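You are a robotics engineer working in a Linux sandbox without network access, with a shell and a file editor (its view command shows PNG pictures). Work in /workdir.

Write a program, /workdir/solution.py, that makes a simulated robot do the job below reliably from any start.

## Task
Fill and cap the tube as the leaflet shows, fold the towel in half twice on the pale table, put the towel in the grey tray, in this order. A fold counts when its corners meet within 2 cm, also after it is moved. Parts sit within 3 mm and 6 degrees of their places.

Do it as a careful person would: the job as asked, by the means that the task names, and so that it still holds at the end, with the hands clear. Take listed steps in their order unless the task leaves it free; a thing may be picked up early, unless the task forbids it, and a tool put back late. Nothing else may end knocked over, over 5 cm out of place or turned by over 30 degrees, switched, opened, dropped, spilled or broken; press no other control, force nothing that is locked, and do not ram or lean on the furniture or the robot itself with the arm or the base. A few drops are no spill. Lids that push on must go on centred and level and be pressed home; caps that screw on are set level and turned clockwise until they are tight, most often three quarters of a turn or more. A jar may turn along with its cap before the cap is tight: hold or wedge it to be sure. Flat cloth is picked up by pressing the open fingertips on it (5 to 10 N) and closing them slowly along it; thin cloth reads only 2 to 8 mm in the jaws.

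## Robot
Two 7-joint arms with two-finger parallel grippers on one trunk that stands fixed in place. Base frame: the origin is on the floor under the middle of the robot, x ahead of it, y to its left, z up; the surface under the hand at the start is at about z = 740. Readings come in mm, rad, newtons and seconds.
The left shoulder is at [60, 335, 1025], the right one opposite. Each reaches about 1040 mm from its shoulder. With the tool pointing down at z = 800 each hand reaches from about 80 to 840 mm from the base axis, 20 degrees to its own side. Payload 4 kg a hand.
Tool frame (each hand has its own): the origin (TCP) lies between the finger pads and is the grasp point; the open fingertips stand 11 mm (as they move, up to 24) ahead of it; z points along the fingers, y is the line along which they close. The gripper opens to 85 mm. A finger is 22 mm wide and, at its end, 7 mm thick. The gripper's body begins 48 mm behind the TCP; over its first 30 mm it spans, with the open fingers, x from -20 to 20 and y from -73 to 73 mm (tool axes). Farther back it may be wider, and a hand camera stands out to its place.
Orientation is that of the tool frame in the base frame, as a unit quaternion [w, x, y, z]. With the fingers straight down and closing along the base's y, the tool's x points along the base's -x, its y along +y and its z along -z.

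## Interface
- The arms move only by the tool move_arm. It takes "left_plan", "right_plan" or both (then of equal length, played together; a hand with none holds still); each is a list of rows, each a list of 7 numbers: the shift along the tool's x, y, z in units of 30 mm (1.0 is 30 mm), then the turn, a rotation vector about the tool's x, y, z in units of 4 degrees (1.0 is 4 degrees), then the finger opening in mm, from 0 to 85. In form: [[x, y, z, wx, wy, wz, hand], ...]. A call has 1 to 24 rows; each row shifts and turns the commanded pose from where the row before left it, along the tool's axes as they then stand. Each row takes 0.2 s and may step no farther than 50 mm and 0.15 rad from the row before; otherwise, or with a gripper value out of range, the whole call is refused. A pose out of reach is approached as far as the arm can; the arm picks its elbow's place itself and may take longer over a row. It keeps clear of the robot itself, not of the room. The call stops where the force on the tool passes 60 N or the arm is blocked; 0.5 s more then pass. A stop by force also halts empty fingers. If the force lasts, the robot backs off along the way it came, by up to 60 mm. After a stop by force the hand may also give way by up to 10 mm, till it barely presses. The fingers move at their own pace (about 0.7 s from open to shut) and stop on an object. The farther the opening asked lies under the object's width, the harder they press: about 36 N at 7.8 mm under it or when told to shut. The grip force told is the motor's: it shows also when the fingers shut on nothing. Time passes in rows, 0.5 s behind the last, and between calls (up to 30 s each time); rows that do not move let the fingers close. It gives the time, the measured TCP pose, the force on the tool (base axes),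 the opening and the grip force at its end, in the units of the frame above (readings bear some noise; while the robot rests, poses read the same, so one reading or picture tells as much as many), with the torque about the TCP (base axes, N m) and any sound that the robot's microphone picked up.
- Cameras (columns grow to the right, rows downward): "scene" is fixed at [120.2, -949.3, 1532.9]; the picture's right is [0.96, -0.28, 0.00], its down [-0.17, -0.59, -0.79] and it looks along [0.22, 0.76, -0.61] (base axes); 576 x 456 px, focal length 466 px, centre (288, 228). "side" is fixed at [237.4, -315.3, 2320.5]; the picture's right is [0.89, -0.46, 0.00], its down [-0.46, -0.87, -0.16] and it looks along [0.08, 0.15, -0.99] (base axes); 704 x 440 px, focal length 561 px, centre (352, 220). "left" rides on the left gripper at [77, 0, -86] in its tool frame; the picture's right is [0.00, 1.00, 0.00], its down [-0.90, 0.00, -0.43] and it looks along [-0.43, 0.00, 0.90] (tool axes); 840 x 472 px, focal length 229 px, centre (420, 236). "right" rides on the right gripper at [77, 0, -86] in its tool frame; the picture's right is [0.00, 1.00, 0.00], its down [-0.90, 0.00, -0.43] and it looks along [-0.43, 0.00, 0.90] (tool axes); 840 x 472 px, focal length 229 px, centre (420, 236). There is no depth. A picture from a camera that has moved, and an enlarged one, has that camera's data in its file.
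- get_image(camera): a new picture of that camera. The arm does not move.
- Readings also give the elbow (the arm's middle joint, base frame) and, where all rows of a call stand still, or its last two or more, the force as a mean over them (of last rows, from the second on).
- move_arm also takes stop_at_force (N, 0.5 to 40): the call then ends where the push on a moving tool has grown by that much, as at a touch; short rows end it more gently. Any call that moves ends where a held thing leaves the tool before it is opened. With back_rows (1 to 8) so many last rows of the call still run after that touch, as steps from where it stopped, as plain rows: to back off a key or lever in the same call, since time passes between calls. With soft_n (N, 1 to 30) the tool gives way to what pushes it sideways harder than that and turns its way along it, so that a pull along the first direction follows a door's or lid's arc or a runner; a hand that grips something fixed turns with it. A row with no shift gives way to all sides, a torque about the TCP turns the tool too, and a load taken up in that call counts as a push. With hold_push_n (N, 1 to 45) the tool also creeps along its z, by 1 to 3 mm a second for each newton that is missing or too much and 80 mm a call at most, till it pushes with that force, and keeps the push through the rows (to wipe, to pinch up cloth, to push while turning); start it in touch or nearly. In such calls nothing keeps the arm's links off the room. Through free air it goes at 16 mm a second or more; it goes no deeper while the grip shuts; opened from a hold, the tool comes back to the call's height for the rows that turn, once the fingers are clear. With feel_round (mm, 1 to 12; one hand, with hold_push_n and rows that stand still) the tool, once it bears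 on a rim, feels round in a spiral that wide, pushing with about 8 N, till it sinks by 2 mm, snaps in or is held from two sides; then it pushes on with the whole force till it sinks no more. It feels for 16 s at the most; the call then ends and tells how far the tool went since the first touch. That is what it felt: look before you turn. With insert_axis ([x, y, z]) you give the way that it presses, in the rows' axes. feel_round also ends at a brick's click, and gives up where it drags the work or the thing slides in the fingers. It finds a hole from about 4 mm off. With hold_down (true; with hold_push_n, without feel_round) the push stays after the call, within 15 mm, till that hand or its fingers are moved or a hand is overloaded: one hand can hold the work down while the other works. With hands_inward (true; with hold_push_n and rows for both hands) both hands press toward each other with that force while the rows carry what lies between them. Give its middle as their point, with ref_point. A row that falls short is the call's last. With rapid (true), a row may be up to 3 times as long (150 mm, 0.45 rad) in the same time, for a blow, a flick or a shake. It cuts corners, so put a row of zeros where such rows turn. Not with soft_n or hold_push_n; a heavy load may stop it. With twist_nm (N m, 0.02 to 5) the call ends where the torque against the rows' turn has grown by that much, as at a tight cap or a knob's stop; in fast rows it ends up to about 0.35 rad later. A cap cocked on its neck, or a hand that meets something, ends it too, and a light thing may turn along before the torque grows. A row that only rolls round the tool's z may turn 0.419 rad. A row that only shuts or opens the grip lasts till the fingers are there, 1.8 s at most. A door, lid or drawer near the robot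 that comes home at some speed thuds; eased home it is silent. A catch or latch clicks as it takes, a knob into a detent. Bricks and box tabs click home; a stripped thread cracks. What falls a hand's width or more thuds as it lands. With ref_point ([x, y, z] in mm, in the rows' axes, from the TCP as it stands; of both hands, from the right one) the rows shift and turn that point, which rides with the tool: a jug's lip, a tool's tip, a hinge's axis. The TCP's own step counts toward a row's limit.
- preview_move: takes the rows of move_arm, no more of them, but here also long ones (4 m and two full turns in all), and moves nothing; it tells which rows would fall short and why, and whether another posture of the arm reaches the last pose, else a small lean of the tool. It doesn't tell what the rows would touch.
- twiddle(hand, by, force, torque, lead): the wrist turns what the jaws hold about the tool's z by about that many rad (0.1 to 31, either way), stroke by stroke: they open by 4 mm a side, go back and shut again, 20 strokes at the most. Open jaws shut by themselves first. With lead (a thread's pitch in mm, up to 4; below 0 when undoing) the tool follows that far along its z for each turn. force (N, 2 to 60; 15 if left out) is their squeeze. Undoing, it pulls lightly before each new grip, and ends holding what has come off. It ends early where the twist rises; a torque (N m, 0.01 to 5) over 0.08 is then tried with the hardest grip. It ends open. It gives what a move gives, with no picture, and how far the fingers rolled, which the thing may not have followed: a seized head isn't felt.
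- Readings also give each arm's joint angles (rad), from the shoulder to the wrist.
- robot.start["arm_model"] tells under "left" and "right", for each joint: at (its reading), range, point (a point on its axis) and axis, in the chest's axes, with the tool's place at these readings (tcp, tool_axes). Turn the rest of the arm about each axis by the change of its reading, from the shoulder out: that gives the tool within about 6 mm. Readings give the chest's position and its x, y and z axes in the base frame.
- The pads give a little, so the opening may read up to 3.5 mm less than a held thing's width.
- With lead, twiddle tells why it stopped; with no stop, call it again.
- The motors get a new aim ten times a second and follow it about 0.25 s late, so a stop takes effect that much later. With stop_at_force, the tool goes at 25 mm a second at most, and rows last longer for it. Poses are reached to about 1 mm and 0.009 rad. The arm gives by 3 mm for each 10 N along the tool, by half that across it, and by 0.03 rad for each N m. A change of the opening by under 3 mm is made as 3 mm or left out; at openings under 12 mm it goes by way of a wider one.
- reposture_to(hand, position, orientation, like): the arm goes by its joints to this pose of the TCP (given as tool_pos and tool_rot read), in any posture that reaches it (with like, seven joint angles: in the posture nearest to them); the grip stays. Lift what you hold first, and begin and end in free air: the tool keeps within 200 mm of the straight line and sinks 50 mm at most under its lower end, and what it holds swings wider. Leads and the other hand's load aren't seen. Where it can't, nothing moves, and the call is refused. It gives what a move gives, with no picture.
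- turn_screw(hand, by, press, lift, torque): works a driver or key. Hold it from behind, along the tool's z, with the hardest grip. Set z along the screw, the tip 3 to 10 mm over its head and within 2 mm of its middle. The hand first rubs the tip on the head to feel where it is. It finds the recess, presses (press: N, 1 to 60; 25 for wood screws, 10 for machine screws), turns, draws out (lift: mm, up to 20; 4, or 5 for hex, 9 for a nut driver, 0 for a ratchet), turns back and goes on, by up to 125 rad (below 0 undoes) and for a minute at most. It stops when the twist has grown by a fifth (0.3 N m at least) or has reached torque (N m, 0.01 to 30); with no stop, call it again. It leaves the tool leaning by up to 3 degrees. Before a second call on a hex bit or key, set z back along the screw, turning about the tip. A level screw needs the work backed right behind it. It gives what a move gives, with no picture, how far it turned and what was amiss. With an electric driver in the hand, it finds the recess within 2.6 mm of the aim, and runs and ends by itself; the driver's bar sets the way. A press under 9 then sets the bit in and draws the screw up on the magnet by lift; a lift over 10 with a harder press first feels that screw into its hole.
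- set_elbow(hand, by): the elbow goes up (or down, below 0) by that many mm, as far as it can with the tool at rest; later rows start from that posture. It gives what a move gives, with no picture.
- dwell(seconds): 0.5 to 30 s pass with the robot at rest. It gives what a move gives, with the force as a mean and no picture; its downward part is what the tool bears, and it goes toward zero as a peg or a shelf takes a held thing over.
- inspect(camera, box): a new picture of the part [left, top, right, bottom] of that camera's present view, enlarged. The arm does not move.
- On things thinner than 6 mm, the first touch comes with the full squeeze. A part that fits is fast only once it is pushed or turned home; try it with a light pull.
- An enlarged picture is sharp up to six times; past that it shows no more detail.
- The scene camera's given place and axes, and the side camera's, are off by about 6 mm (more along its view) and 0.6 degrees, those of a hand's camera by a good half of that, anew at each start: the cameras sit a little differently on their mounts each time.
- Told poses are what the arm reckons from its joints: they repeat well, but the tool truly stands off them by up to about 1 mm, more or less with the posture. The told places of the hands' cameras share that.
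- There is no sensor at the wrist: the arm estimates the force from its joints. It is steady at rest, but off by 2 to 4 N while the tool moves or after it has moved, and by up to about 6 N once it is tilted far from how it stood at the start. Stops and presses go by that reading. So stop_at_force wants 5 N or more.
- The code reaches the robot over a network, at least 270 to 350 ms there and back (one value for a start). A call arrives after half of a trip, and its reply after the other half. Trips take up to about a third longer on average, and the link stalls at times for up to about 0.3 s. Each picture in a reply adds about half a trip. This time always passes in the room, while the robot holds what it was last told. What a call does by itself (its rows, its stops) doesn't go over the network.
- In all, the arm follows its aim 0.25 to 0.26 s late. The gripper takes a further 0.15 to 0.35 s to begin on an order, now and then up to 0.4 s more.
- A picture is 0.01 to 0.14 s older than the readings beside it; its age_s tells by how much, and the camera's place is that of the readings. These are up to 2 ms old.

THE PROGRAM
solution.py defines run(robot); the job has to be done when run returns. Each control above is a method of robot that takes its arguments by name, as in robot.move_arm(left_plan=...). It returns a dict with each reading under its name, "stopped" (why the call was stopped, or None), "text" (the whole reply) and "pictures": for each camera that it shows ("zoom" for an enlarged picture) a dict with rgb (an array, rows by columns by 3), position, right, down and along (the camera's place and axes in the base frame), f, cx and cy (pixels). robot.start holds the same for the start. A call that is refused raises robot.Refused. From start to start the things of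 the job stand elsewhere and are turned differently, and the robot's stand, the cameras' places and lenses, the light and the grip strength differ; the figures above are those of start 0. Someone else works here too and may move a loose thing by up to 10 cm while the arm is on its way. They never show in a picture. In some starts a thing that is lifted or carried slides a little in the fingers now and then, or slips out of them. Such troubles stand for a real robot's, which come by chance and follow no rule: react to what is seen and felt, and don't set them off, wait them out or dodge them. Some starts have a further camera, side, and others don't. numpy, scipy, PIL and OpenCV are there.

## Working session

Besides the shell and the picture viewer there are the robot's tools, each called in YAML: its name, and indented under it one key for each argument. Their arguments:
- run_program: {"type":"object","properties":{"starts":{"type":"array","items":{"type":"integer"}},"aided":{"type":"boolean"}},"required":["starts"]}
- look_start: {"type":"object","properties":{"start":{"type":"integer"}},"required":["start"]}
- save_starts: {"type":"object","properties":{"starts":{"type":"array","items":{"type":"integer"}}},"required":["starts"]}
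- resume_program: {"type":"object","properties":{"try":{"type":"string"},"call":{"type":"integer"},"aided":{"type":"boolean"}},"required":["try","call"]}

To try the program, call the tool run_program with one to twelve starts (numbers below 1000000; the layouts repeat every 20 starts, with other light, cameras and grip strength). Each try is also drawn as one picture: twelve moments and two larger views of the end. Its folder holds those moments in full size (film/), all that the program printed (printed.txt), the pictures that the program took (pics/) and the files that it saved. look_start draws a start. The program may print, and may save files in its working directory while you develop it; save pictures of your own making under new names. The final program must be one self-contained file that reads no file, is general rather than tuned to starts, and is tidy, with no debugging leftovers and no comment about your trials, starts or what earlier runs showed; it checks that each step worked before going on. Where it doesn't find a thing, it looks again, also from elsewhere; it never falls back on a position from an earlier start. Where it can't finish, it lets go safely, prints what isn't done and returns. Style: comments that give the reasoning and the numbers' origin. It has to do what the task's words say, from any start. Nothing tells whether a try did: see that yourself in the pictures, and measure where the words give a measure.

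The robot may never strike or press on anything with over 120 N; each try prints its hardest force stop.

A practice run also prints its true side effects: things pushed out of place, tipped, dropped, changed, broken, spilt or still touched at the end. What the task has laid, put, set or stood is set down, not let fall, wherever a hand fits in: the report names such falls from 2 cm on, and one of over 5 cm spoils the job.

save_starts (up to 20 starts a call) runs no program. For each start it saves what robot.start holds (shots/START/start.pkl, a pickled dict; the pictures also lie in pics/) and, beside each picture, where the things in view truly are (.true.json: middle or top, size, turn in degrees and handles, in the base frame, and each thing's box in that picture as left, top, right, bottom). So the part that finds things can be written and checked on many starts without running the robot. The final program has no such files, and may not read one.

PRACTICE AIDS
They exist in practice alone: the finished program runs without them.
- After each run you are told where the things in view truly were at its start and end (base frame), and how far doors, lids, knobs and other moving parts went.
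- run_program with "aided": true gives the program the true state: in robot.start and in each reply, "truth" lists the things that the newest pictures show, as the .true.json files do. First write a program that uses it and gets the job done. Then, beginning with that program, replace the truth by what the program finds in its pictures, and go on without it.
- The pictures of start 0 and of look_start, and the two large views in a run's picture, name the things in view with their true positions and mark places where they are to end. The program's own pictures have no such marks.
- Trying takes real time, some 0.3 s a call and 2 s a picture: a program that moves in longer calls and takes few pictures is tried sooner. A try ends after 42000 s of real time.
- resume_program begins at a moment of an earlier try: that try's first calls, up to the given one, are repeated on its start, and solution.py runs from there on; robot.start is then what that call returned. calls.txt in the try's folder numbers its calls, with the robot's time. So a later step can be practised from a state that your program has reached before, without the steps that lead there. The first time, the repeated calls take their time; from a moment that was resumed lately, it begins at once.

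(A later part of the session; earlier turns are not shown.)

```bash
cd /workdir && cat dev/lg.sh && W=170 dev/lg.sh 036 'lane' 60 62 67 70 | grep -v '^tip' | cut -c1-190
```

```text
#!/bin/bash
# usage: lg.sh run from-regex starts...
r=$1; p=$2; shift 2
for s in "$@"; do echo "== $s"; sed -n "/$p/,\$p" runs/${r}_start$s/log.txt | grep -vE "^#[0-9]+ t[0-9]+ (tube|count|dz|search|room)|^  File|^    [a-z~^]|^     |^Trace|force on the tool changed" | cut -c1-${W:-200}; done
== 60
#180 t262 lane 555 75.5 [ 647. -110.] [1. 0.]
#182 t265 @heap <436,-259 a52 r129/103> <390,-39 a109 r8/82> <275,-57 a115 r70/71> | 247,-118,0 323,-68,0 306,-39,31 440,-260,11
#184 t268 tip <441,-261 a56 r125/105>
#188 t283 @pinched right | 247,-118,0 323,-68,0 306,-38,31 434,-254,25 | r 423,-245,-3 w2.8/42
#195 t302 @tail -249.9 <468,-159 a89 r130/458 C> d205 a4 e1 <357,-127 a79 r68/126 C> d232 a19 e0 <357,-127 a79 r68/126 C> d232 a59 e1 <301,-237 a85 r73/69 C> d158 a12 e0 
#198 t308 @corner left <306,-227 a98 r78/83 C> | 360,-129,8 412,-189,3 421,-425,25 402,-403,237
#202 t322 @pinched left | 355,-131,2 412,-190,3 422,-425,26 402,-402,237 | l 326,-239,2 w2.8/41
#204 t327 @lifted left right | 432,-48,46 371,96,228 408,-190,187 410,-281,367 | l 403,36,336 w2.4/41 r 405,-294,338 w2.4/41
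#205 t331 @taut 401.1 [-1.6, 2.0, -1.3] | 410,-101,70 402,80,215 374,-217,216 409,-353,366
#207 t336 @hanging | 606,-89,0 601,88,151 580,-214,135 610,-338,297 | l 603,36,267 w2.4/42 r 605,-351,268 w2.4/41
#209 t339 @sheet 1 [580.   35.5] None | 603,-89,4 409,102,10 411,-215,0 414,-337,137
#211 t347 @hanging | 601,-90,0 584,92,154 575,-214,134 609,-337,297 | l 604,35,267 w2.4/41 r 604,-350,268 w2.4/42
#213 t351 @sheet 1 [580.   35.5] None | 591,-86,0 393,101,9 404,-214,0 415,-338,135
#223 t379 @tail -204.6 <480,-118 a92 r125/152 C> d247 a58 e0 <480,-118 a92 r125/152 C> d247 a34 e1 <371,-144 a96 r95/121 C> d213 a3 e0 | 367,-144,1 431,-157,6 438,-430,70
#226 t384 @corner left <369,-144 a91 r88/61 C> | 368,-145,1 431,-158,8 424,-450,22 395,-408,238
#229 t393 @pinched left | 382,-141,1 411,-161,-1 430,-448,23 395,-408,238 | l 386,-157,1 w3.8/42
#231 t398 @lifted left right | 404,52,338 417,62,101 329,-199,167 410,-282,367 | l 406,36,338 w3.8/42 r 405,-295,338 w2.4/42
#232 t401 @taut 370.6 [-2.8, 3.0, -2.2] | 403,48,338 400,44,100 290,-279,168 410,-327,367
#234 t407 @hanging | 604,54,268 603,51,29 492,-252,101 608,-308,299 | l 602,37,268 w3.8/41 r 604,-321,269 w2.4/41
#236 t410 @sheet 1 [580.   35.5] <585,48 a93 r150/177 C> | 409,51,106 586,49,0 426,-277,0 414,-308,137
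#243 t430 @laid <300,-305 a64 r8/79> <349,-346 a89 r127/73 C> <565,33 a92 r284/271 C> <293,51 a91 r361/278 C> | 292,52,0 566,36,0 427,-264,0 260,-336,0
#246 t438 @corner left <294,54 a93 r344/175 C> | 292,52,0 566,36,0 427,-264,0 260,-336,0
#247 t438 @corner right <565,35 a92 r280/273 C> | 292,52,0 566,36,0 427,-264,0 260,-336,0
#251 t454 @pinched left right | 295,38,5 567,22,0 433,-259,0 259,-347,0 | l 310,38,2 w3.5/38 r 550,23,1 w4.5/41
#255 t464 @hanging | 295,63,439 295,-209,434 284,-217,13 258,56,16 | l 296,46,435 w2.8/35 r 297,-194,435 w3.8/41
#258 t469 @landed <306,59 a88 r216/253 C> <311,-216 a92 r242/280 C> | 580,64,200 581,-210,193 311,-217,0 307,60,0
#261 t475 @landed <306,60 a88 r160/90 C> <311,-216 a92 r254/145 C> | 402,72,70 408,-202,65 311,-217,0 307,60,0
#262 t478 @down | 343,72,19 349,-200,14 303,-220,0 305,57,0 | l 344,54,15 w2.8/35 r 348,-186,16 w3.8/41
#264 t482 @FOLD1 | 312,67,10 305,-201,12 303,-220,0 302,59,0
#270 t494 corners [521.4  58.4] [303.5  56.6] [ 303.5 -219.4] [ 526.4 -215.6] sides [218.  276.  222.9 274.1] box [282.5 225. ] fill 95.8
#277 t514 @pinched left right | 305,43,6 309,-206,25 312,-213,-1 296,34,0 | l 323,-206,4 w3.8/26 r 506,-198,2 w11.9/38
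#278 t516 @lifted left right | 304,41,6 307,-204,55 308,-245,0 296,34,0 | l 321,-204,34 w2.4/41 r 505,-200,31 w11.9/37
#278 t516 @AMISS both layers of the edge could not be taken | 304,41,6 307,-204,55 308,-245,0 296,34,0
    TowelJob(arms,tj.board,tj.tube).run()
<run_path>.Failed: the towel could not be folded and laid in the tray
== 62
#197 t263 lane 549.7 31.7 [ 644. -110.] [ 1.  -0.3]
#199 t265 @heap <506,-271 a51 r89/107> <352,-57 a133 r59/65> <442,-58 a123 r74/75> | 302,-143,0 372,-91,1 358,-55,26 507,-269,15
#201 t269 tip <510,-271 a53 r94/106>
#205 t283 @pinched right | 302,-143,0 372,-91,1 358,-55,26 501,-265,25 | r 490,-258,-3 w3.2/33
#212 t304 @tail -250.0 <435,-156 a96 r131/89 C> d245 a51 e0 <435,-156 a96 r131/89 C> d245 a44 e1 <330,-209 a90 r136/130 C> d202 a3 e0 | 330,-205,0 428,-200,0 399,-339,67 
#215 t309 @corner left <335,-203 a90 r149/97 C> | 333,-201,0 428,-200,3 400,-362,46 396,-446,239
#218 t318 @pinched left | 348,-196,-1 428,-200,2 397,-362,47 396,-446,239 | l 355,-213,1 w4.4/33
#220 t323 @lifted left right | 397,11,337 413,12,98 390,-247,160 404,-325,366 | l 399,-8,338 w4.4/34 r 399,-338,337 w2.9/33
#221 t327 @taut 375.4 [-1.6, 3.0, 0.7] | 397,6,337 387,-1,96 329,-272,176 404,-375,365
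#223 t332 @hanging | 569,12,267 556,7,27 519,-275,90 573,-356,297 | l 568,-6,268 w4.4/34 r 569,-368,268 w2.9/33
#225 t336 @sheet 1 [544.7  -8.3] <530,4 a91 r173/179 C> | 372,10,106 530,6,0 412,-282,0 378,-355,136
#232 t354 @laid <255,-410 a88 r67/80 C> <343,-394 a73 r163/74 C> <529,-19 a91 r290/334 C> <258,9 a90 r378/285 C> <189,-363 a80 r83/8> | 256,14,0 530,-16,0 386,-291,0 194,
#235 t362 @corner left <256,11 a90 r403/178 C> | 256,14,0 530,-16,0 386,-291,0 194,-361,6
#236 t362 @corner right <529,-16 a91 r287/329 C> | 256,14,0 530,-16,0 386,-291,0 194,-361,6
#239 t371 @pinched left right | 255,-1,-2 528,-29,0 390,-281,0 195,-369,7 | l 271,-4,1 w4.4/33 r 514,-28,1 w4.4/34
#243 t381 @hanging | 289,17,432 290,-252,433 302,-250,13 265,23,13 | l 290,4,435 w4.4/33 r 291,-240,435 w4.0/33
#246 t386 @landed <306,18 a87 r221/266 C> <319,-253 a92 r241/283 C> | 575,18,191 574,-253,192 318,-255,1 308,20,0
#249 t391 @landed <307,19 a87 r163/93 C> <321,-254 a93 r238/150 C> | 402,32,64 416,-237,65 318,-255,1 308,20,0
#250 t394 @down | 346,31,12 358,-238,14 313,-257,0 294,16,0 | l 346,18,15 w4.4/33 r 357,-226,15 w4.4/33
#252 t398 @FOLD1 | 303,29,11 315,-241,11 313,-257,0 294,16,0
#258 t410 corners [518.3  31.8] [296.6  30.4] [ 316.  -258.8] [ 538.6 -246. ] sides [221.7 289.9 222.9 278.5] box [292.2 224.2] fill 96.1
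#266 t434 @pinched left right | 303,6,10 322,-245,28 320,-248,27 293,-3,0 | l 334,-246,9 w4.8/33 r 518,-230,2 w11.6/29
#267 t436 @lifted left right | 305,4,10 320,-241,50 318,-244,49 296,-5,0 | l 334,-242,31 w4.4/33 r 518,-233,32 w11.2/28
#267 t436 @AMISS both layers of the edge could not be taken | 305,4,10 320,-241,50 318,-244,49 296,-5,0
    TowelJob(arms,tj.board,tj.tube).run()
<run_path>.Failed: the towel could not be folded and laid in the tray
== 67
#153 t228 lane 555 92.5 [ 706. -110.] [ 1. -0.]
   #155 right hand out of reach, approached as far as the arm can: row 1
#156 t232 @heap <618,-210 a65 r253/98> <477,-5 a116 r114/67> <414,-222 a84 r70/70 C> | 382,-133,0 436,-62,0 434,-35,16 619,-211,9
#158 t236 tip <628,-214 a75 r65/97 C>
#161 t245 @pinched right | 382,-133,0 436,-62,0 434,-35,15 621,-211,9 | r 607,-202,-2 w4.4/22
#168 t265 @tail -250.0 <422,-57 a98 r111/102 C> d280 a49 e0 <422,-57 a98 r111/102 C> d280 a48 e1 | 479,-199,0 351,-126,3 401,-293,49 400,-321,265
#174 t283 @tail -204.8 <376,-65 a95 r244/122 C> d274 a22 e0 | 519,-134,0 362,-161,0 421,-290,51 391,-331,268
#177 t291 @corner left <384,-57 a86 r175/203 C> | 527,-137,0 362,-161,0 464,-295,30 391,-391,223
#183 t307 @pinched left | 531,-93,0 359,-157,0 465,-294,31 391,-391,223 | l 393,-78,1 w6.3/17
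#193 t333 @tail -69.6 <499,-59 a95 r59/113 C> d294 a25 e1 <454,-52 a95 r76/58 C> d289 a14 e0 <279,-144 a90 r129/70 C> d232 a0 e0 | 278,-145,0 483,-94,0 439,-261,49 410,-3
#196 t339 @corner left <280,-144 a93 r187/71 C> | 279,-144,0 482,-93,4 440,-283,23 410,-410,224
#199 t347 @pinched left | 292,-139,0 477,-103,4 428,-289,18 411,-410,224 | l 300,-150,0 w4.4/23
#201 t353 @lifted left right | 405,68,337 393,38,99 420,-187,130 393,-283,352 | l 407,52,337 w4.4/22 r 405,-277,337 w3.1/23
#202 t358 @taut 420.3 [1.1, 4.2, -2.2] | 404,63,338 385,30,98 494,-248,157 393,-378,352
#204 t364 @hanging | 605,70,269 581,43,29 699,-242,81 593,-361,283 | l 606,55,268 w4.4/22 r 605,-356,268 w3.1/23
#206 t368 @sheet 1 [580.   52.5] <572,72 a117 r146/8> | 408,67,107 573,53,0 580,-246,6 397,-357,122
#208 t376 @hanging | 603,68,269 590,47,28 679,-235,79 591,-359,284 | l 604,53,268 w4.4/22 r 604,-354,269 w3.1/22
#210 t380 @sheet 1 [580.   52.5] <601,56 a103 r65/175 C> | 408,68,108 574,52,0 579,-245,6 396,-358,122
#216 t394 @laid <307,-253 a159 r8/350> <326,-361 a80 r137/100 C> <531,-329 a99 r76/79 C> <576,-284 a59 r368/8> <563,74 a93 r291/365 C> <289,66 a88 r338/295 C> | 290,63,0 
#219 t402 @corner left <291,66 a90 r421/169 C> | 290,63,0 562,73,0 549,-243,5 303,-303,7
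#220 t402 @corner right <559,74 a93 r288/400 C> | 290,63,0 562,73,0 549,-243,5 303,-303,7
#223 t411 @pinched left right | 291,50,3 564,60,1 552,-227,5 304,-303,9 | l 308,51,0 w4.0/22 r 545,60,1 w4.8/23
#227 t422 @hanging | 288,72,424 295,-198,434 264,-191,10 243,80,21 | l 296,62,435 w2.7/22 r 296,-178,435 w4.0/22
#230 t426 @landed <325,86 a90 r222/231 C> <314,-187 a90 r252/292 C> | 574,71,182 580,-198,194 317,-191,0 323,86,0
#233 t432 @landed <324,86 a89 r154/76 C> <316,-187 a90 r258/155 C> | 415,85,57 412,-184,66 317,-191,0 323,86,0
#234 t435 @down | 356,91,6 353,-181,14 310,-192,0 310,86,0 | l 360,80,15 w2.7/22 r 353,-160,14 w4.4/23
#236 t440 @FOLD1 | 371,93,28 380,-180,12 310,-192,0 310,86,0
#242 t452 corners [535.7  88.7] [311.6  85.1] [ 312.8 -189.6] [ 538.3 -190.5] sides [224.1 274.8 225.5 279.2] box [288.9 227. ] fill 95.1
#251 t476 @pinched left right | 371,75,29 383,-190,31 314,-177,1 309,65,0 | l 332,-177,-1 w4.8/23 r 519,-173,4 w14.1/23
#252 t478 @lifted left right | 372,74,29 387,-177,60 313,-175,31 311,65,0 | l 331,-175,29 w4.8/22 r 517,-175,32 w14.1/22
#252 t478 @AMISS both layers of the edge could not be taken | 372,74,29 387,-177,60 313,-175,31 311,65,0
    TowelJob(arms,tj.board,tj.tube).run()
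<run_path>.Failed: the towel could not be folded and laid in the tray
== 70
#172 t252 lane 555 22.9 [ 691. -110.] [1.  0.3]
#174 t254 @heap <516,-208 a63 r137/107> <300,-143 a85 r68/77 C> <436,20 a45 r8/8> | 319,-77,0 394,-23,0 404,4,0 520,-211,5
#176 t258 tip <518,-209 a71 r64/108>
#179 t267 @pinched right | 319,-77,0 394,-23,0 431,20,4 522,-209,11 | r 501,-191,-3 w4.5/39
#186 t287 @tail -250.0 <521,-213 a85 r101/231 C> d226 a18 e1 <338,-163 a91 r105/98 C> d254 a30 e0 | 523,-213,5 339,-163,5 482,-365,65 395,-381,268
#189 t293 @corner left <522,-216 a93 r80/212 C> | 524,-215,5 339,-164,5 518,-465,28 395,-441,223
#192 t300 @pinched left | 511,-214,0 339,-164,5 518,-465,28 395,-441,223 | l 508,-224,2 w3.8/39
#194 t307 @lifted left right | 407,-3,339 382,-1,98 412,-249,154 379,-356,351 | l 405,-18,338 w3.8/40 r 406,-347,337 w2.9/39
#195 t312 @taut 403.5 [0.3, 2.7, 1.6] | 405,-7,339 391,-17,98 419,-286,176 378,-435,351
#197 t316 @hanging | 281,0,270 274,-4,28 307,-290,84 258,-416,289 | l 280,-16,269 w3.8/39 r 287,-406,267 w2.9/39
#199 t320 @sheet -1 [304.  -17.1] <294,-14 a87 r168/189 C> | 477,-1,109 301,-15,5 401,-297,14 448,-414,121
#205 t335 @laid <528,-403 a73 r75/93 C> <641,-427 a18 r260/8> <592,-4 a90 r274/376 C> <321,-28 a90 r167/279 C> | 594,-2,3 321,-26,5 434,-308,16 644,-439,0
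#208 t344 @corner left <319,-25 a91 r202/178 C> | 594,-2,3 321,-26,5 434,-308,16 644,-439,0
#209 t344 @corner right <593,-3 a92 r194/304 C> | 594,-2,3 321,-26,5 434,-308,16 644,-439,0
#213 t358 @pinched left right | 591,-17,9 333,-37,12 431,-294,13 637,-435,0 | l 335,-38,1 w4.8/25 r 578,-17,0 w3.2/39
#217 t368 @hanging | 296,-265,444 297,-4,446 306,0,13 268,-274,15 | l 297,-5,435 w4.5/24 r 298,-250,435 w2.9/39
#220 t373 @landed <329,10 a91 r218/228 C> <324,-265 a88 r241/278 C> | 578,-263,203 581,-4,206 330,10,0 320,-267,0
#223 t378 @landed <330,10 a90 r161/92 C> <323,-266 a88 r253/155 C> | 419,-255,76 426,4,78 330,10,0 320,-267,0
#224 t382 @down | 359,-254,24 369,5,26 321,8,0 313,-266,0 | l 367,5,15 w4.8/24 r 360,-239,15 w2.9/39
#226 t385 @FOLD1 | 313,-248,6 326,16,2 321,8,0 313,-266,0
#232 t397 corners [546.1   9.7] [326.2  19.1] [ 312.7 -262.6] [ 537.1 -266.7] sides [220.1 282.1 224.4 276.5] box [284.2 225. ] fill 96.3
#239 t416 @pinched left right | 314,-246,19 327,1,2 321,-6,0 316,-249,1 | l 332,-248,3 w6.7/29 r 518,-249,1 w12.2/39
#240 t418 @lifted left right | 313,-246,49 328,-2,2 322,-9,0 315,-247,31 | l 332,-248,32 w6.4/28 r 516,-250,29 w11.5/37
#243 t420 @lying [322.3   6.7] [548.5  -9.2] | 314,-156,128 328,-2,2 322,-9,0 316,-159,110
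#246 t424 @lying [322.2   7.4] [549.8 -10.4] | 315,-87,84 328,-2,3 322,-9,0 317,-89,66
#247 t427 @down | 319,-33,45 330,3,0 324,-5,0 321,-37,27 | l 337,-36,29 w6.4/28 r 521,-50,30 w11.2/37
#249 t431 @FOLD2 | 322,7,10 330,3,0 324,-5,0 323,3,25 MAX 12
   #252 left hand out of reach, approached as far as the arm can: row 3 (row 3: the arm would meet the other arm; short by 15.0 mm and 0.0 rad)
#252 t434 @SHORT None | 322,7,10 330,3,0 324,-5,0 323,3,25 | l 338,-7,179 w70.7/0 r 521,-50,110 w70.4/0
#252 t434 @AMISS a pose was out of reach | 322,7,10 330,3,0 324,-5,0 323,3,25
    TowelJob(arms,tj.board,tj.tube).run()
<run_path>.Failed: the towel could not be folded and laid in the tray
```

```bash
cd /workdir && W=200 dev/lg.sh 036 'lane' 64 65 68 69 72 | grep -E '==|@tail|@taut|@sheet|@pinched|@lifted|@down|FOLD|corners|TRAY|inside|AMISS|amiss|lying|hanging|over' | cut -c1-190
```

```text
== 64
#170 t250 @pinched right | 317,-177,0 386,-122,0 406,-83,8 510,-304,27 | r 505,-293,0 w3.6/23
#177 t269 @tail -250.2 <538,-128 a90 r82/369 C> d283 a12 e1 <394,-83 a75 r92/65 C> d297 a39 e0 <394,-83 a75 r92/65 C> d297 a35 e1 | 538,-128,2 338,-149,2 495,-411,43 402,-368,279
#183 t287 @tail -205.0 <468,-122 a90 r94/90 C> d264 a4 e1 | 468,-122,0 424,-129,0 377,-348,42 393,-374,279
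#190 t303 @pinched left | 454,-123,0 442,-135,-2 373,-356,13 393,-435,234 | l 451,-137,3 w4.3/23
#192 t308 @lifted left right | 406,25,335 356,7,103 545,-265,149 400,-331,364 | l 405,10,338 w4.3/22 r 406,-319,337 w2.9/22
#193 t313 @taut 411.3 [1.2, 2.3, 0.6] | 405,20,335 371,12,101 447,-420,116 399,-417,364
#195 t318 @hanging | 280,27,265 250,21,31 327,-406,43 282,-398,296 | l 279,13,268 w4.3/22 r 287,-387,268 w2.9/23
#197 t322 @sheet -1 [304.   10.5] <312,34 a84 r209/137 C> | 477,24,104 317,33,10 336,-387,34 469,-397,133
#210 t354 @pinched left right | 591,3,10 337,21,21 347,-385,28 610,-381,0 | l 337,22,1 w3.2/22 r 577,6,1 w4.3/23
#214 t365 @hanging | 294,-233,446 296,21,456 292,41,12 318,-230,9 | l 296,21,435 w2.9/22 r 297,-219,435 w4.3/23
#221 t378 @down | 350,-220,27 363,34,35 316,40,0 316,-236,1 | l 363,34,15 w2.9/23 r 351,-206,16 w4.3/22
#223 t382 @FOLD1 | 325,-217,6 333,49,4 316,40,0 315,-237,0
#229 t394 corners [543.6  43.5] [318.1  52.3] [ 317.9 -235.8] [ 535.2 -236.3] sides [225.6 288.1 217.3 280. ] box [290.8 226.2] fill 95.7
#239 t419 @pinched left right | 325,-220,19 330,30,4 313,20,0 317,-222,1 | l 337,-222,3 w7.2/14 r 515,-219,1 w13.3/22
#240 t420 @lifted left right | 323,-219,46 333,29,4 315,19,0 315,-221,29 | l 335,-220,31 w7.2/14 r 515,-221,33 w13.0/23
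#243 t423 @lying [316.9  36.3] [544.7  24.6] | 325,-130,126 333,29,4 315,19,0 317,-133,109
#246 t427 @lying [316.3  36.9] [544.8  22.3] | 318,-59,83 333,30,4 315,20,0 309,-62,66
#247 t430 @down | 321,-4,45 333,34,5 315,22,0 312,-7,27 | l 332,-5,29 w7.2/14 r 510,-16,28 w13.0/23
#249 t435 @FOLD2 | 322,34,9 333,34,5 315,22,0 313,29,19 MAX 22
#255 t448 corners [540.7  22.6] [314.4  33.7] [ 311.2 -107. ] [ 537.1 -112.5] sides [226.5 140.8 226.  135.1] box [229.1 142. ] fill 95.0
#259 t459 @pinched right | 319,26,40 326,29,32 315,18,4 316,20,42 | r 335,-20,7 w17.6/22
#260 t460 @lifted right | 319,26,66 328,30,58 316,17,32 316,21,68 | r 332,-23,36 w16.6/20
#262 t468 @hanging | 374,-423,291 388,-416,282 369,-436,263 376,-429,296 | l 401,260,303 w70.6/0 r 397,-472,266 w16.6/20
#265 t474 @over | 519,-401,235 532,-394,225 514,-414,206 521,-406,239
#266 t479 @down | 313,-443,52 317,-437,38 311,-454,15 316,-448,56 | l 401,260,303 w70.6/0 r 339,-488,23 w16.6/20
#269 t485 @TRAY | 292,-440,13 302,-435,9 287,-452,4 281,-449,15 MAX 25
#271 t486 corners [ 504.5 -396. ] [ 282.4 -439.1] [ 308.9 -579.2] [ 533.9 -534.5] sides [226.3 142.5 229.4 141.6] box [234.5 147.9] fill 93.8
#271 t486 inside [-33.4 -37.2 -27.6 -32.4]
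== 65
#169 t245 @pinched right | 333,-16,0 412,19,0 400,54,26 486,-179,26 | r 477,-166,-3 w3.2/22
#176 t264 @tail -250.0 <486,-176 a86 r127/272 C> d199 a5 e1 <372,-144 a91 r95/122 C> d217 a26 e0 | 372,-143,0 409,-178,1 441,-427,64 399,-346,281
#182 t277 @pinched left | 383,-151,0 420,-182,0 417,-456,13 400,-406,237 | l 464,-194,2 w13.4/23
#192 t301 @tail -205.2 <464,-123 a96 r130/86 C> d243 a59 e0 <464,-123 a96 r130/86 C> d243 a36 e1 <350,-151 a90 r89/126 C> d215 a1 e0 | 346,-152,0 437,-153,3 495,-399,63 393,-354,284
#198 t315 @pinched left | 361,-149,0 432,-154,2 479,-432,10 392,-414,239 | l 366,-162,0 w4.8/22
#200 t321 @lifted left right | 403,44,337 391,42,101 461,-369,143 409,-287,367 | l 404,30,337 w4.8/23 r 405,-300,337 w2.9/22
#201 t324 @taut 378.0 [0.1, 2.7, -0.5] | 403,40,338 397,24,99 482,-384,143 409,-340,366
#203 t330 @hanging | 605,47,269 596,33,31 679,-377,74 610,-322,298 | l 602,33,269 w4.8/22 r 606,-335,268 w2.9/22
#205 t333 @sheet 1 [580.   30.5] <585,38 a93 r156/169 C> | 409,46,107 586,39,0 573,-384,4 413,-320,137
#220 t370 @pinched left right | 293,30,-2 564,27,-1 557,-382,4 283,-383,16 | l 311,28,1 w4.5/23 r 549,26,1 w4.5/22
#224 t381 @hanging | 295,58,431 295,-214,433 271,-222,13 271,55,11 | l 296,41,435 w4.5/22 r 296,-200,435 w4.5/23
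#231 t394 @down | 347,66,12 354,-205,14 307,-226,0 298,52,1 | l 345,49,15 w4.5/22 r 353,-191,16 w4.5/23
#233 t398 @FOLD1 | 306,65,10 312,-205,16 307,-226,0 298,52,0
#239 t410 corners [519.8  58.7] [302.3  64.7] [ 310.5 -221.1] [ 530.1 -214.2] sides [217.5 285.9 219.7 273.1] box [286.4 221.5] fill 96.1
#249 t436 @pinched left right | 307,47,10 312,-204,22 308,-209,2 298,34,0 | l 329,-206,3 w8.3/23 r 508,-197,3 w7.7/16
#250 t438 @lifted left right | 307,43,10 312,-203,51 307,-207,31 298,30,0 | l 329,-205,31 w6.7/18 r 508,-200,31 w7.7/16
#253 t442 @lying [299.4  51. ] [526.1  40.8] | 307,43,10 309,-114,130 304,-119,111 298,30,0
#256 t445 @lying [297.   56.3] [525.2  36.7] | 307,51,10 297,-42,87 291,-47,67 298,39,0
#257 t448 @down | 308,58,11 295,17,49 290,13,29 298,46,0 | l 312,14,29 w6.7/18 r 492,-1,29 w7.7/16
#259 t452 @FOLD2 | 307,58,4 295,53,5 291,53,19 298,46,0 MAX 17
#265 t465 corners [518.2  41.1] [293.4  52.1] [289.6 -83.1] [512.9 -91.7] sides [225.  135.2 223.5 132.9] box [226.3 137.1] fill 96.1
#270 t479 @pinched right | 298,56,24 296,47,45 305,46,60 279,45,0 | r 313,0,11 w9.9/23
#271 t480 @lifted right | 303,55,43 296,47,68 303,47,78 275,48,0 | r 310,-1,35 w9.6/20
#273 t489 @hanging | 413,-367,268 406,-372,299 408,-374,308 387,-405,140 | l 401,259,303 w70.1/0 r 421,-422,267 w9.6/21
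#276 t495 @over | 556,-348,209 552,-354,239 554,-356,248 527,-375,82
#277 t500 @down | 351,-374,29 346,-383,57 352,-384,71 445,-392,3 | l 401,259,303 w70.1/0 r 366,-428,23 w9.6/21
#280 t506 @TRAY | 332,-377,4 318,-385,4 304,-396,8 446,-392,3 MAX 142
#282 t508 corners [ 517.8 -338.9] [ 312.5 -388.4] [ 336.4 -507.8] [ 569.2 -481.9] sides [211.2 121.7 234.2 151.9] box [235.5 156.4] fill 84.4
#282 t508 inside [-23.6 -47.  -43.8 -31.4]
== 68
#169 t260 @pinched right | 334,-24,0 400,33,1 399,67,3 539,-129,29 | r 531,-125,-3 w3.1/28
#176 t281 @tail -250.0 <453,-100 a96 r126/95 C> d236 a31 e1 <340,-124 a90 r126/123 C> d217 a6 e0 | 339,-123,0 437,-146,0 406,-409,57 403,-324,284
#182 t296 @pinched left | 354,-121,0 437,-147,0 374,-422,12 403,-384,240 | l 358,-136,0 w4.3/28
#184 t301 @lifted left right | 404,73,337 415,71,98 418,-347,138 408,-265,370 | l 406,58,338 w4.3/28 r 405,-272,337 w2.9/29
#185 t305 @taut 378.3 [1.3, 3.1, -0.5] | 404,69,337 402,59,97 432,-373,135 408,-317,370
#187 t310 @hanging | 605,75,268 594,66,28 625,-370,66 608,-300,300 | l 606,59,269 w4.3/28 r 605,-307,268 w2.9/28
#189 t313 @sheet 1 [580.   57.9] <576,63 a97 r155/163 C> | 407,73,106 575,65,0 544,-360,15 412,-299,140
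#204 t351 @pinched left right | 297,65,-1 562,38,-1 513,-368,25 242,-343,20 | l 309,63,2 w4.3/28 r 543,39,1 w4.3/29
#208 t362 @hanging | 294,78,431 296,-189,434 262,-196,15 264,77,10 | l 296,69,435 w4.1/28 r 297,-172,435 w4.3/28
#215 t375 @down | 348,85,11 356,-183,14 309,-200,0 299,76,0 | l 347,75,15 w4.1/28 r 354,-166,15 w4.3/28
#217 t379 @FOLD1 | 307,88,10 313,-185,12 309,-200,0 299,76,0
#223 t392 corners [522.2  82. ] [303.2  84.9] [ 316.5 -197. ] [ 533.3 -189.8] sides [219.  282.2 216.9 272. ] box [284.4 220.1] fill 96.2
#230 t410 @pinched left right | 308,70,10 317,-179,29 311,-184,1 299,58,0 | l 334,-181,3 w10.8/24 r 513,-173,2 w9.6/29
#231 t411 @lifted left right | 304,56,10 316,-180,59 310,-183,31 296,45,0 | l 333,-181,33 w7.2/14 r 512,-175,32 w9.1/29
#234 t414 @lying [299.6  63.6] [520.4  57.6] | 304,56,10 314,-90,137 308,-94,109 296,45,0
#237 t418 @lying [297.1  69.1] [518.1  54.5] | 305,64,10 298,-30,93 292,-34,65 295,54,0
#238 t421 @down | 304,68,10 295,29,56 289,25,28 295,57,0 | l 312,26,30 w7.2/14 r 490,15,28 w8.4/27
#240 t425 @FOLD2 | 304,68,5 294,69,11 289,61,20 295,57,0 MAX 17
#246 t438 corners [516.2  54.4] [290.9  59.6] [293.6 -75.9] [515.7 -75.1] sides [225.4 135.5 222.1 129.5] box [225.8 136.8] fill 96.0
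#250 t448 @pinched right | 300,53,24 298,54,39 302,54,52 290,39,16 | r 314,9,7 w16.3/26
#251 t449 @lifted right | 300,54,54 298,54,67 299,53,79 269,55,0 | r 311,7,35 w15.6/25
#253 t457 @hanging | 399,-377,286 402,-375,297 404,-376,308 371,-409,127 | l 400,260,303 w70.3/0 r 416,-422,267 w15.6/24
#256 t463 @over | 546,-380,227 548,-378,237 550,-380,250 526,-409,66
#257 t468 @down | 337,-399,43 341,-397,55 345,-395,67 456,-414,4 | l 400,260,302 w70.3/0 r 360,-439,23 w15.6/24
#260 t474 @TRAY | 315,-395,4 301,-399,8 298,-410,13 456,-414,4 MAX 158
#262 t476 corners [ 508.3 -348.1] [ 305.5 -404.5] [ 334.9 -523.3] [ 567.2 -486. ] sides [210.4 122.4 235.3 149.9] box [231.2 160.6] fill 82.4
#262 t476 inside [-20.7 -40.  -23.5 -13.7]
== 69
#184 t266 @pinched right | 376,-45,0 455,-1,0 454,26,14 570,-193,8 | r 557,-177,-2 w4.8/29
#191 t286 @tail -250.2 <495,-224 a88 r181/128 C> d159 a24 e1 <406,-80 a88 r119/185 C> d274 a57 e0 <406,-80 a88 r119/185 C> d274 a30 e1 | 497,-222,2 338,-138,0 512,-377,73 397,-337,271
#197 t302 @pinched left | 492,-199,0 336,-158,2 511,-446,28 397,-397,226 | l 480,-210,1 w4.4/30
#199 t308 @lifted left right | 406,52,337 383,59,103 509,-201,169 388,-302,354 | l 404,35,338 w4.4/29 r 405,-295,336 w4.4/29
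#200 t313 @taut 413.0 [0.2, 3.3, 0.2] | 406,47,337 381,11,101 536,-363,160 388,-390,356
#202 t317 @hanging | 280,54,268 242,24,32 403,-354,77 268,-371,289 | l 279,37,268 w4.4/29 r 286,-364,266 w4.4/29
#204 t322 @sheet -1 [304.   35.3] <305,31 a89 r168/172 C> | 477,52,107 309,32,6 479,-316,0 459,-371,125
#217 t353 @pinched left right | 592,33,10 323,3,0 480,-305,0 641,-340,53 | l 337,5,1 w4.4/29 r 578,32,1 w3.9/30
#221 t363 @hanging | 295,-209,446 295,59,435 301,57,14 297,-208,11 | l 296,46,435 w4.4/29 r 297,-195,435 w3.9/29
#228 t376 @down | 365,-194,28 370,74,15 320,62,0 331,-211,4 | l 368,61,16 w4.4/29 r 366,-180,17 w3.9/29
#230 t380 @FOLD1 | 331,-192,8 329,76,6 321,62,0 331,-212,2
#236 t393 corners [548.   76.8] [323.4  80.4] [ 327.7 -211.1] [ 554.2 -202.6] sides [224.6 291.5 226.6 279.5] box [292.1 227.2] fill 96.3
#243 t412 @pinched left right | 330,-195,18 332,57,6 324,44,0 334,-197,0 | l 346,-197,3 w6.9/24 r 534,-186,2 w7.1/22
#244 t413 @lifted left right | 329,-194,47 333,56,6 325,42,0 333,-196,29 | l 345,-196,31 w6.4/22 r 533,-188,32 w7.1/21
#247 t416 @lying [328.1  57.7] [552.8  54.3] | 326,-104,127 333,56,6 325,42,0 330,-107,109
#250 t420 @lying [326.7  57.5] [552.8  53.4] | 328,-36,84 333,56,6 325,42,0 332,-39,66
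#251 t423 @down | 329,18,45 333,56,4 325,43,0 332,15,28 | l 344,16,29 w6.4/22 r 531,12,29 w7.1/21
#253 t427 @FOLD2 | 328,57,10 332,56,2 325,43,0 331,53,27 MAX 15
#259 t440 corners [552.6  56.5] [329.8  57.2] [327.3 -84. ] [550.6 -80.3] sides [222.8 141.2 223.3 136.8] box [227.1 141.9] fill 95.8
#263 t452 @pinched right | 330,48,35 324,50,16 332,40,3 336,52,42 | r 350,4,8 w17.9/27
#264 t454 @lifted right | 328,46,62 322,48,42 331,37,29 334,49,70 | r 346,1,35 w14.5/28
#266 t462 @hanging | 452,-388,289 443,-389,268 451,-398,257 459,-384,294 | l 401,261,302 w70.4/0 r 470,-432,262 w14.5/28
#269 t468 @over | 599,-392,232 590,-394,211 598,-403,201 606,-389,238
#270 t472 @down | 394,-394,51 385,-395,29 393,-404,19 401,-390,58 | l 401,261,301 w70.4/0 r 413,-438,24 w14.5/28
#273 t478 @TRAY | 360,-383,13 355,-385,4 349,-402,4 362,-386,23 MAX 22
#275 t480 corners [ 586.4 -375. ] [ 355.5 -380.4] [ 363.1 -523.7] [ 584.9 -509.1] sides [231.  143.5 222.3 134.2] box [232.3 144.3] fill 93.9
#275 t480 inside [-31.  -36.4 -27.3 -41.9]
== 72
#184 t247 @pinched right | 241,-95,0 325,-60,1 322,-26,34 415,-271,11 | r 401,-252,-3 w4.4/28
#192 t268 @tail -250.0 <478,-263 a107 r129/60 C> d156 a12 e1 | 405,-161,30 422,-166,7 480,-443,56 398,-381,269
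#199 t290 @pinched left | 462,-193,13 435,-176,9 491,-432,32 398,-441,225 | l 468,-265,8 w5.1/28
#201 t296 @lifted left right | 348,43,331 375,8,216 526,-312,149 384,-349,353 | l 404,-14,339 w4.8/29 r 405,-342,336 w2.7/28
#202 t298 @taut 336.0 [-2.8, 2.4, -1.1] | 346,38,329 368,3,218 535,-336,154 384,-363,355
#204 t302 @hanging | 202,46,259 227,13,148 376,-334,65 246,-342,292 | l 258,-11,268 w4.8/28 r 268,-334,265 w2.7/29
#206 t306 @sheet -1 [282.9 -12.5] None | 401,46,92 457,34,2 479,-353,0 433,-341,123
#208 t312 @hanging | 203,44,257 233,26,153 363,-327,61 245,-340,292 | l 259,-13,269 w4.8/28 r 267,-333,266 w2.7/28
#210 t316 @sheet -1 [282.9 -12.5] None | 403,46,89 446,36,2 462,-349,0 433,-342,125
#220 t345 @tail -205.4 <496,-231 a91 r161/178 C> d194 a8 e1 <369,-138 a84 r66/156 C> d265 a34 e0 <369,-138 a84 r66/156 C> d265 a50 e1 | 371,-138,0 412,-163,1 493,-393,57 384,-392,271
#227 t362 @pinched left | 469,-166,13 424,-169,4 496,-448,24 384,-452,226 | l 486,-225,4 w5.4/28
#237 t389 @tail -70.0 | 355,-250,0 408,-185,0 379,-296,67 415,-423,271
#243 t407 @tail -159.9 <499,-154 a73 r89/87 C> d263 a3 e1 <347,-176 a91 r112/133 C> d231 a1 e0 | 347,-177,0 391,-184,0 476,-337,58 385,-408,270
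#249 t424 @pinched left | 362,-179,-1 376,-189,-2 525,-417,26 385,-468,226 | l 370,-190,2 w0.3/2
#257 t438 @pinched left | 348,-184,0 358,-194,-2 525,-416,26 385,-468,226 | l 352,-195,2 w4.1/28
#259 t443 @lifted left right | 403,-1,335 414,11,106 487,-399,144 398,-320,356 | l 404,-12,337 w4.1/28 r 405,-342,337 w2.7/28
#260 t446 @taut 374.9 [-1.3, 0.3, -0.5] | 402,-5,334 381,-20,95 495,-435,145 397,-368,356
#262 t452 @hanging | 583,-2,266 560,-10,28 661,-430,73 576,-352,287 | l 582,-12,269 w4.1/29 r 583,-374,268 w2.7/28
#264 t456 @sheet 1 [558.9 -12.5] <566,-2 a89 r174/171 C> | 387,-1,103 564,-3,0 546,-424,32 382,-350,125
#279 t499 @pinched left right | 281,-13,0 532,-23,21 505,-424,33 228,-410,5 | l 288,-13,1 w4.4/28 r 531,-24,1 w2.7/28
#283 t509 @hanging | 296,4,435 296,-245,454 255,-252,8 270,21,13 | l 297,-1,435 w4.1/28 r 297,-244,434 w2.4/29
#290 t522 @down | 339,19,16 342,-229,35 301,-260,0 298,17,0 | l 337,14,17 w4.1/29 r 341,-228,15 w2.4/29
#292 t526 @FOLD1 | 302,26,14 309,-234,13 301,-260,0 298,17,0
#298 t538 corners [520.5  18.9] [302.4  23.7] [ 305.2 -257.4] [ 526.2 -254.7] sides [218.2 281.1 221.  273.7] box [284.3 222.6] fill 96.5
#305 t558 @pinched left right | 303,8,12 311,-239,17 305,-243,1 299,-1,0 | l 325,-242,2 w6.8/22 r 507,-237,1 w11.2/27
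#306 t560 @lifted left right | 305,5,12 310,-239,47 304,-243,31 300,-4,0 | l 324,-242,32 w6.5/22 r 505,-240,30 w8.8/28
#309 t562 @lying [301.3  10.9] [528.9  -0.9] | 305,5,12 308,-150,125 302,-154,110 300,-4,0
#312 t566 @lying [300.9  13.7] [529.1  -3.1] | 305,9,12 301,-82,82 295,-86,67 301,1,0
#313 t569 @down | 305,12,9 302,-26,44 296,-30,29 301,3,0 | l 316,-29,30 w6.5/22 r 497,-42,29 w8.5/29
#315 t573 @FOLD2 | 305,12,5 305,13,11 296,7,22 301,3,0 MAX 11
#321 t586 corners [523.5   1.8] [296.6   8. ] [ 295.4 -128.5] [ 519.3 -131.7] sides [227.  136.5 223.8 133.6] box [228.3 137.5] fill 96.5
#325 t599 @pinched right | 300,10,25 303,10,31 307,8,36 297,1,6 | r 317,-42,6 w16.7/28
#326 t600 @lifted right | 299,9,54 302,9,60 306,7,65 294,-1,35 | r 314,-44,36 w16.0/28
#328 t609 @hanging | 370,-456,282 374,-457,287 380,-459,295 363,-469,267 | l 401,260,303 w70.0/0 r 385,-511,267 w16.0/29
#331 t615 @over | 517,-469,224 521,-470,229 527,-473,237 510,-482,209
#332 t620 @down | 311,-461,42 315,-462,46 325,-464,51 304,-473,22 | l 401,260,303 w70.0/0 r 328,-514,24 w16.0/28
#335 t627 @TRAY | 292,-455,7 296,-455,13 281,-464,21 288,-465,4 MAX 17
#337 t629 corners [ 511.1 -467.3] [ 283.5 -455.1] [ 277.7 -591.4] [ 505.  -604.7] sides [227.9 136.5 227.7 137.6] box [230.9 142.6] fill 95.0
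#337 t629 inside [-36.7 -35.5 -31.5 -27.2]
```

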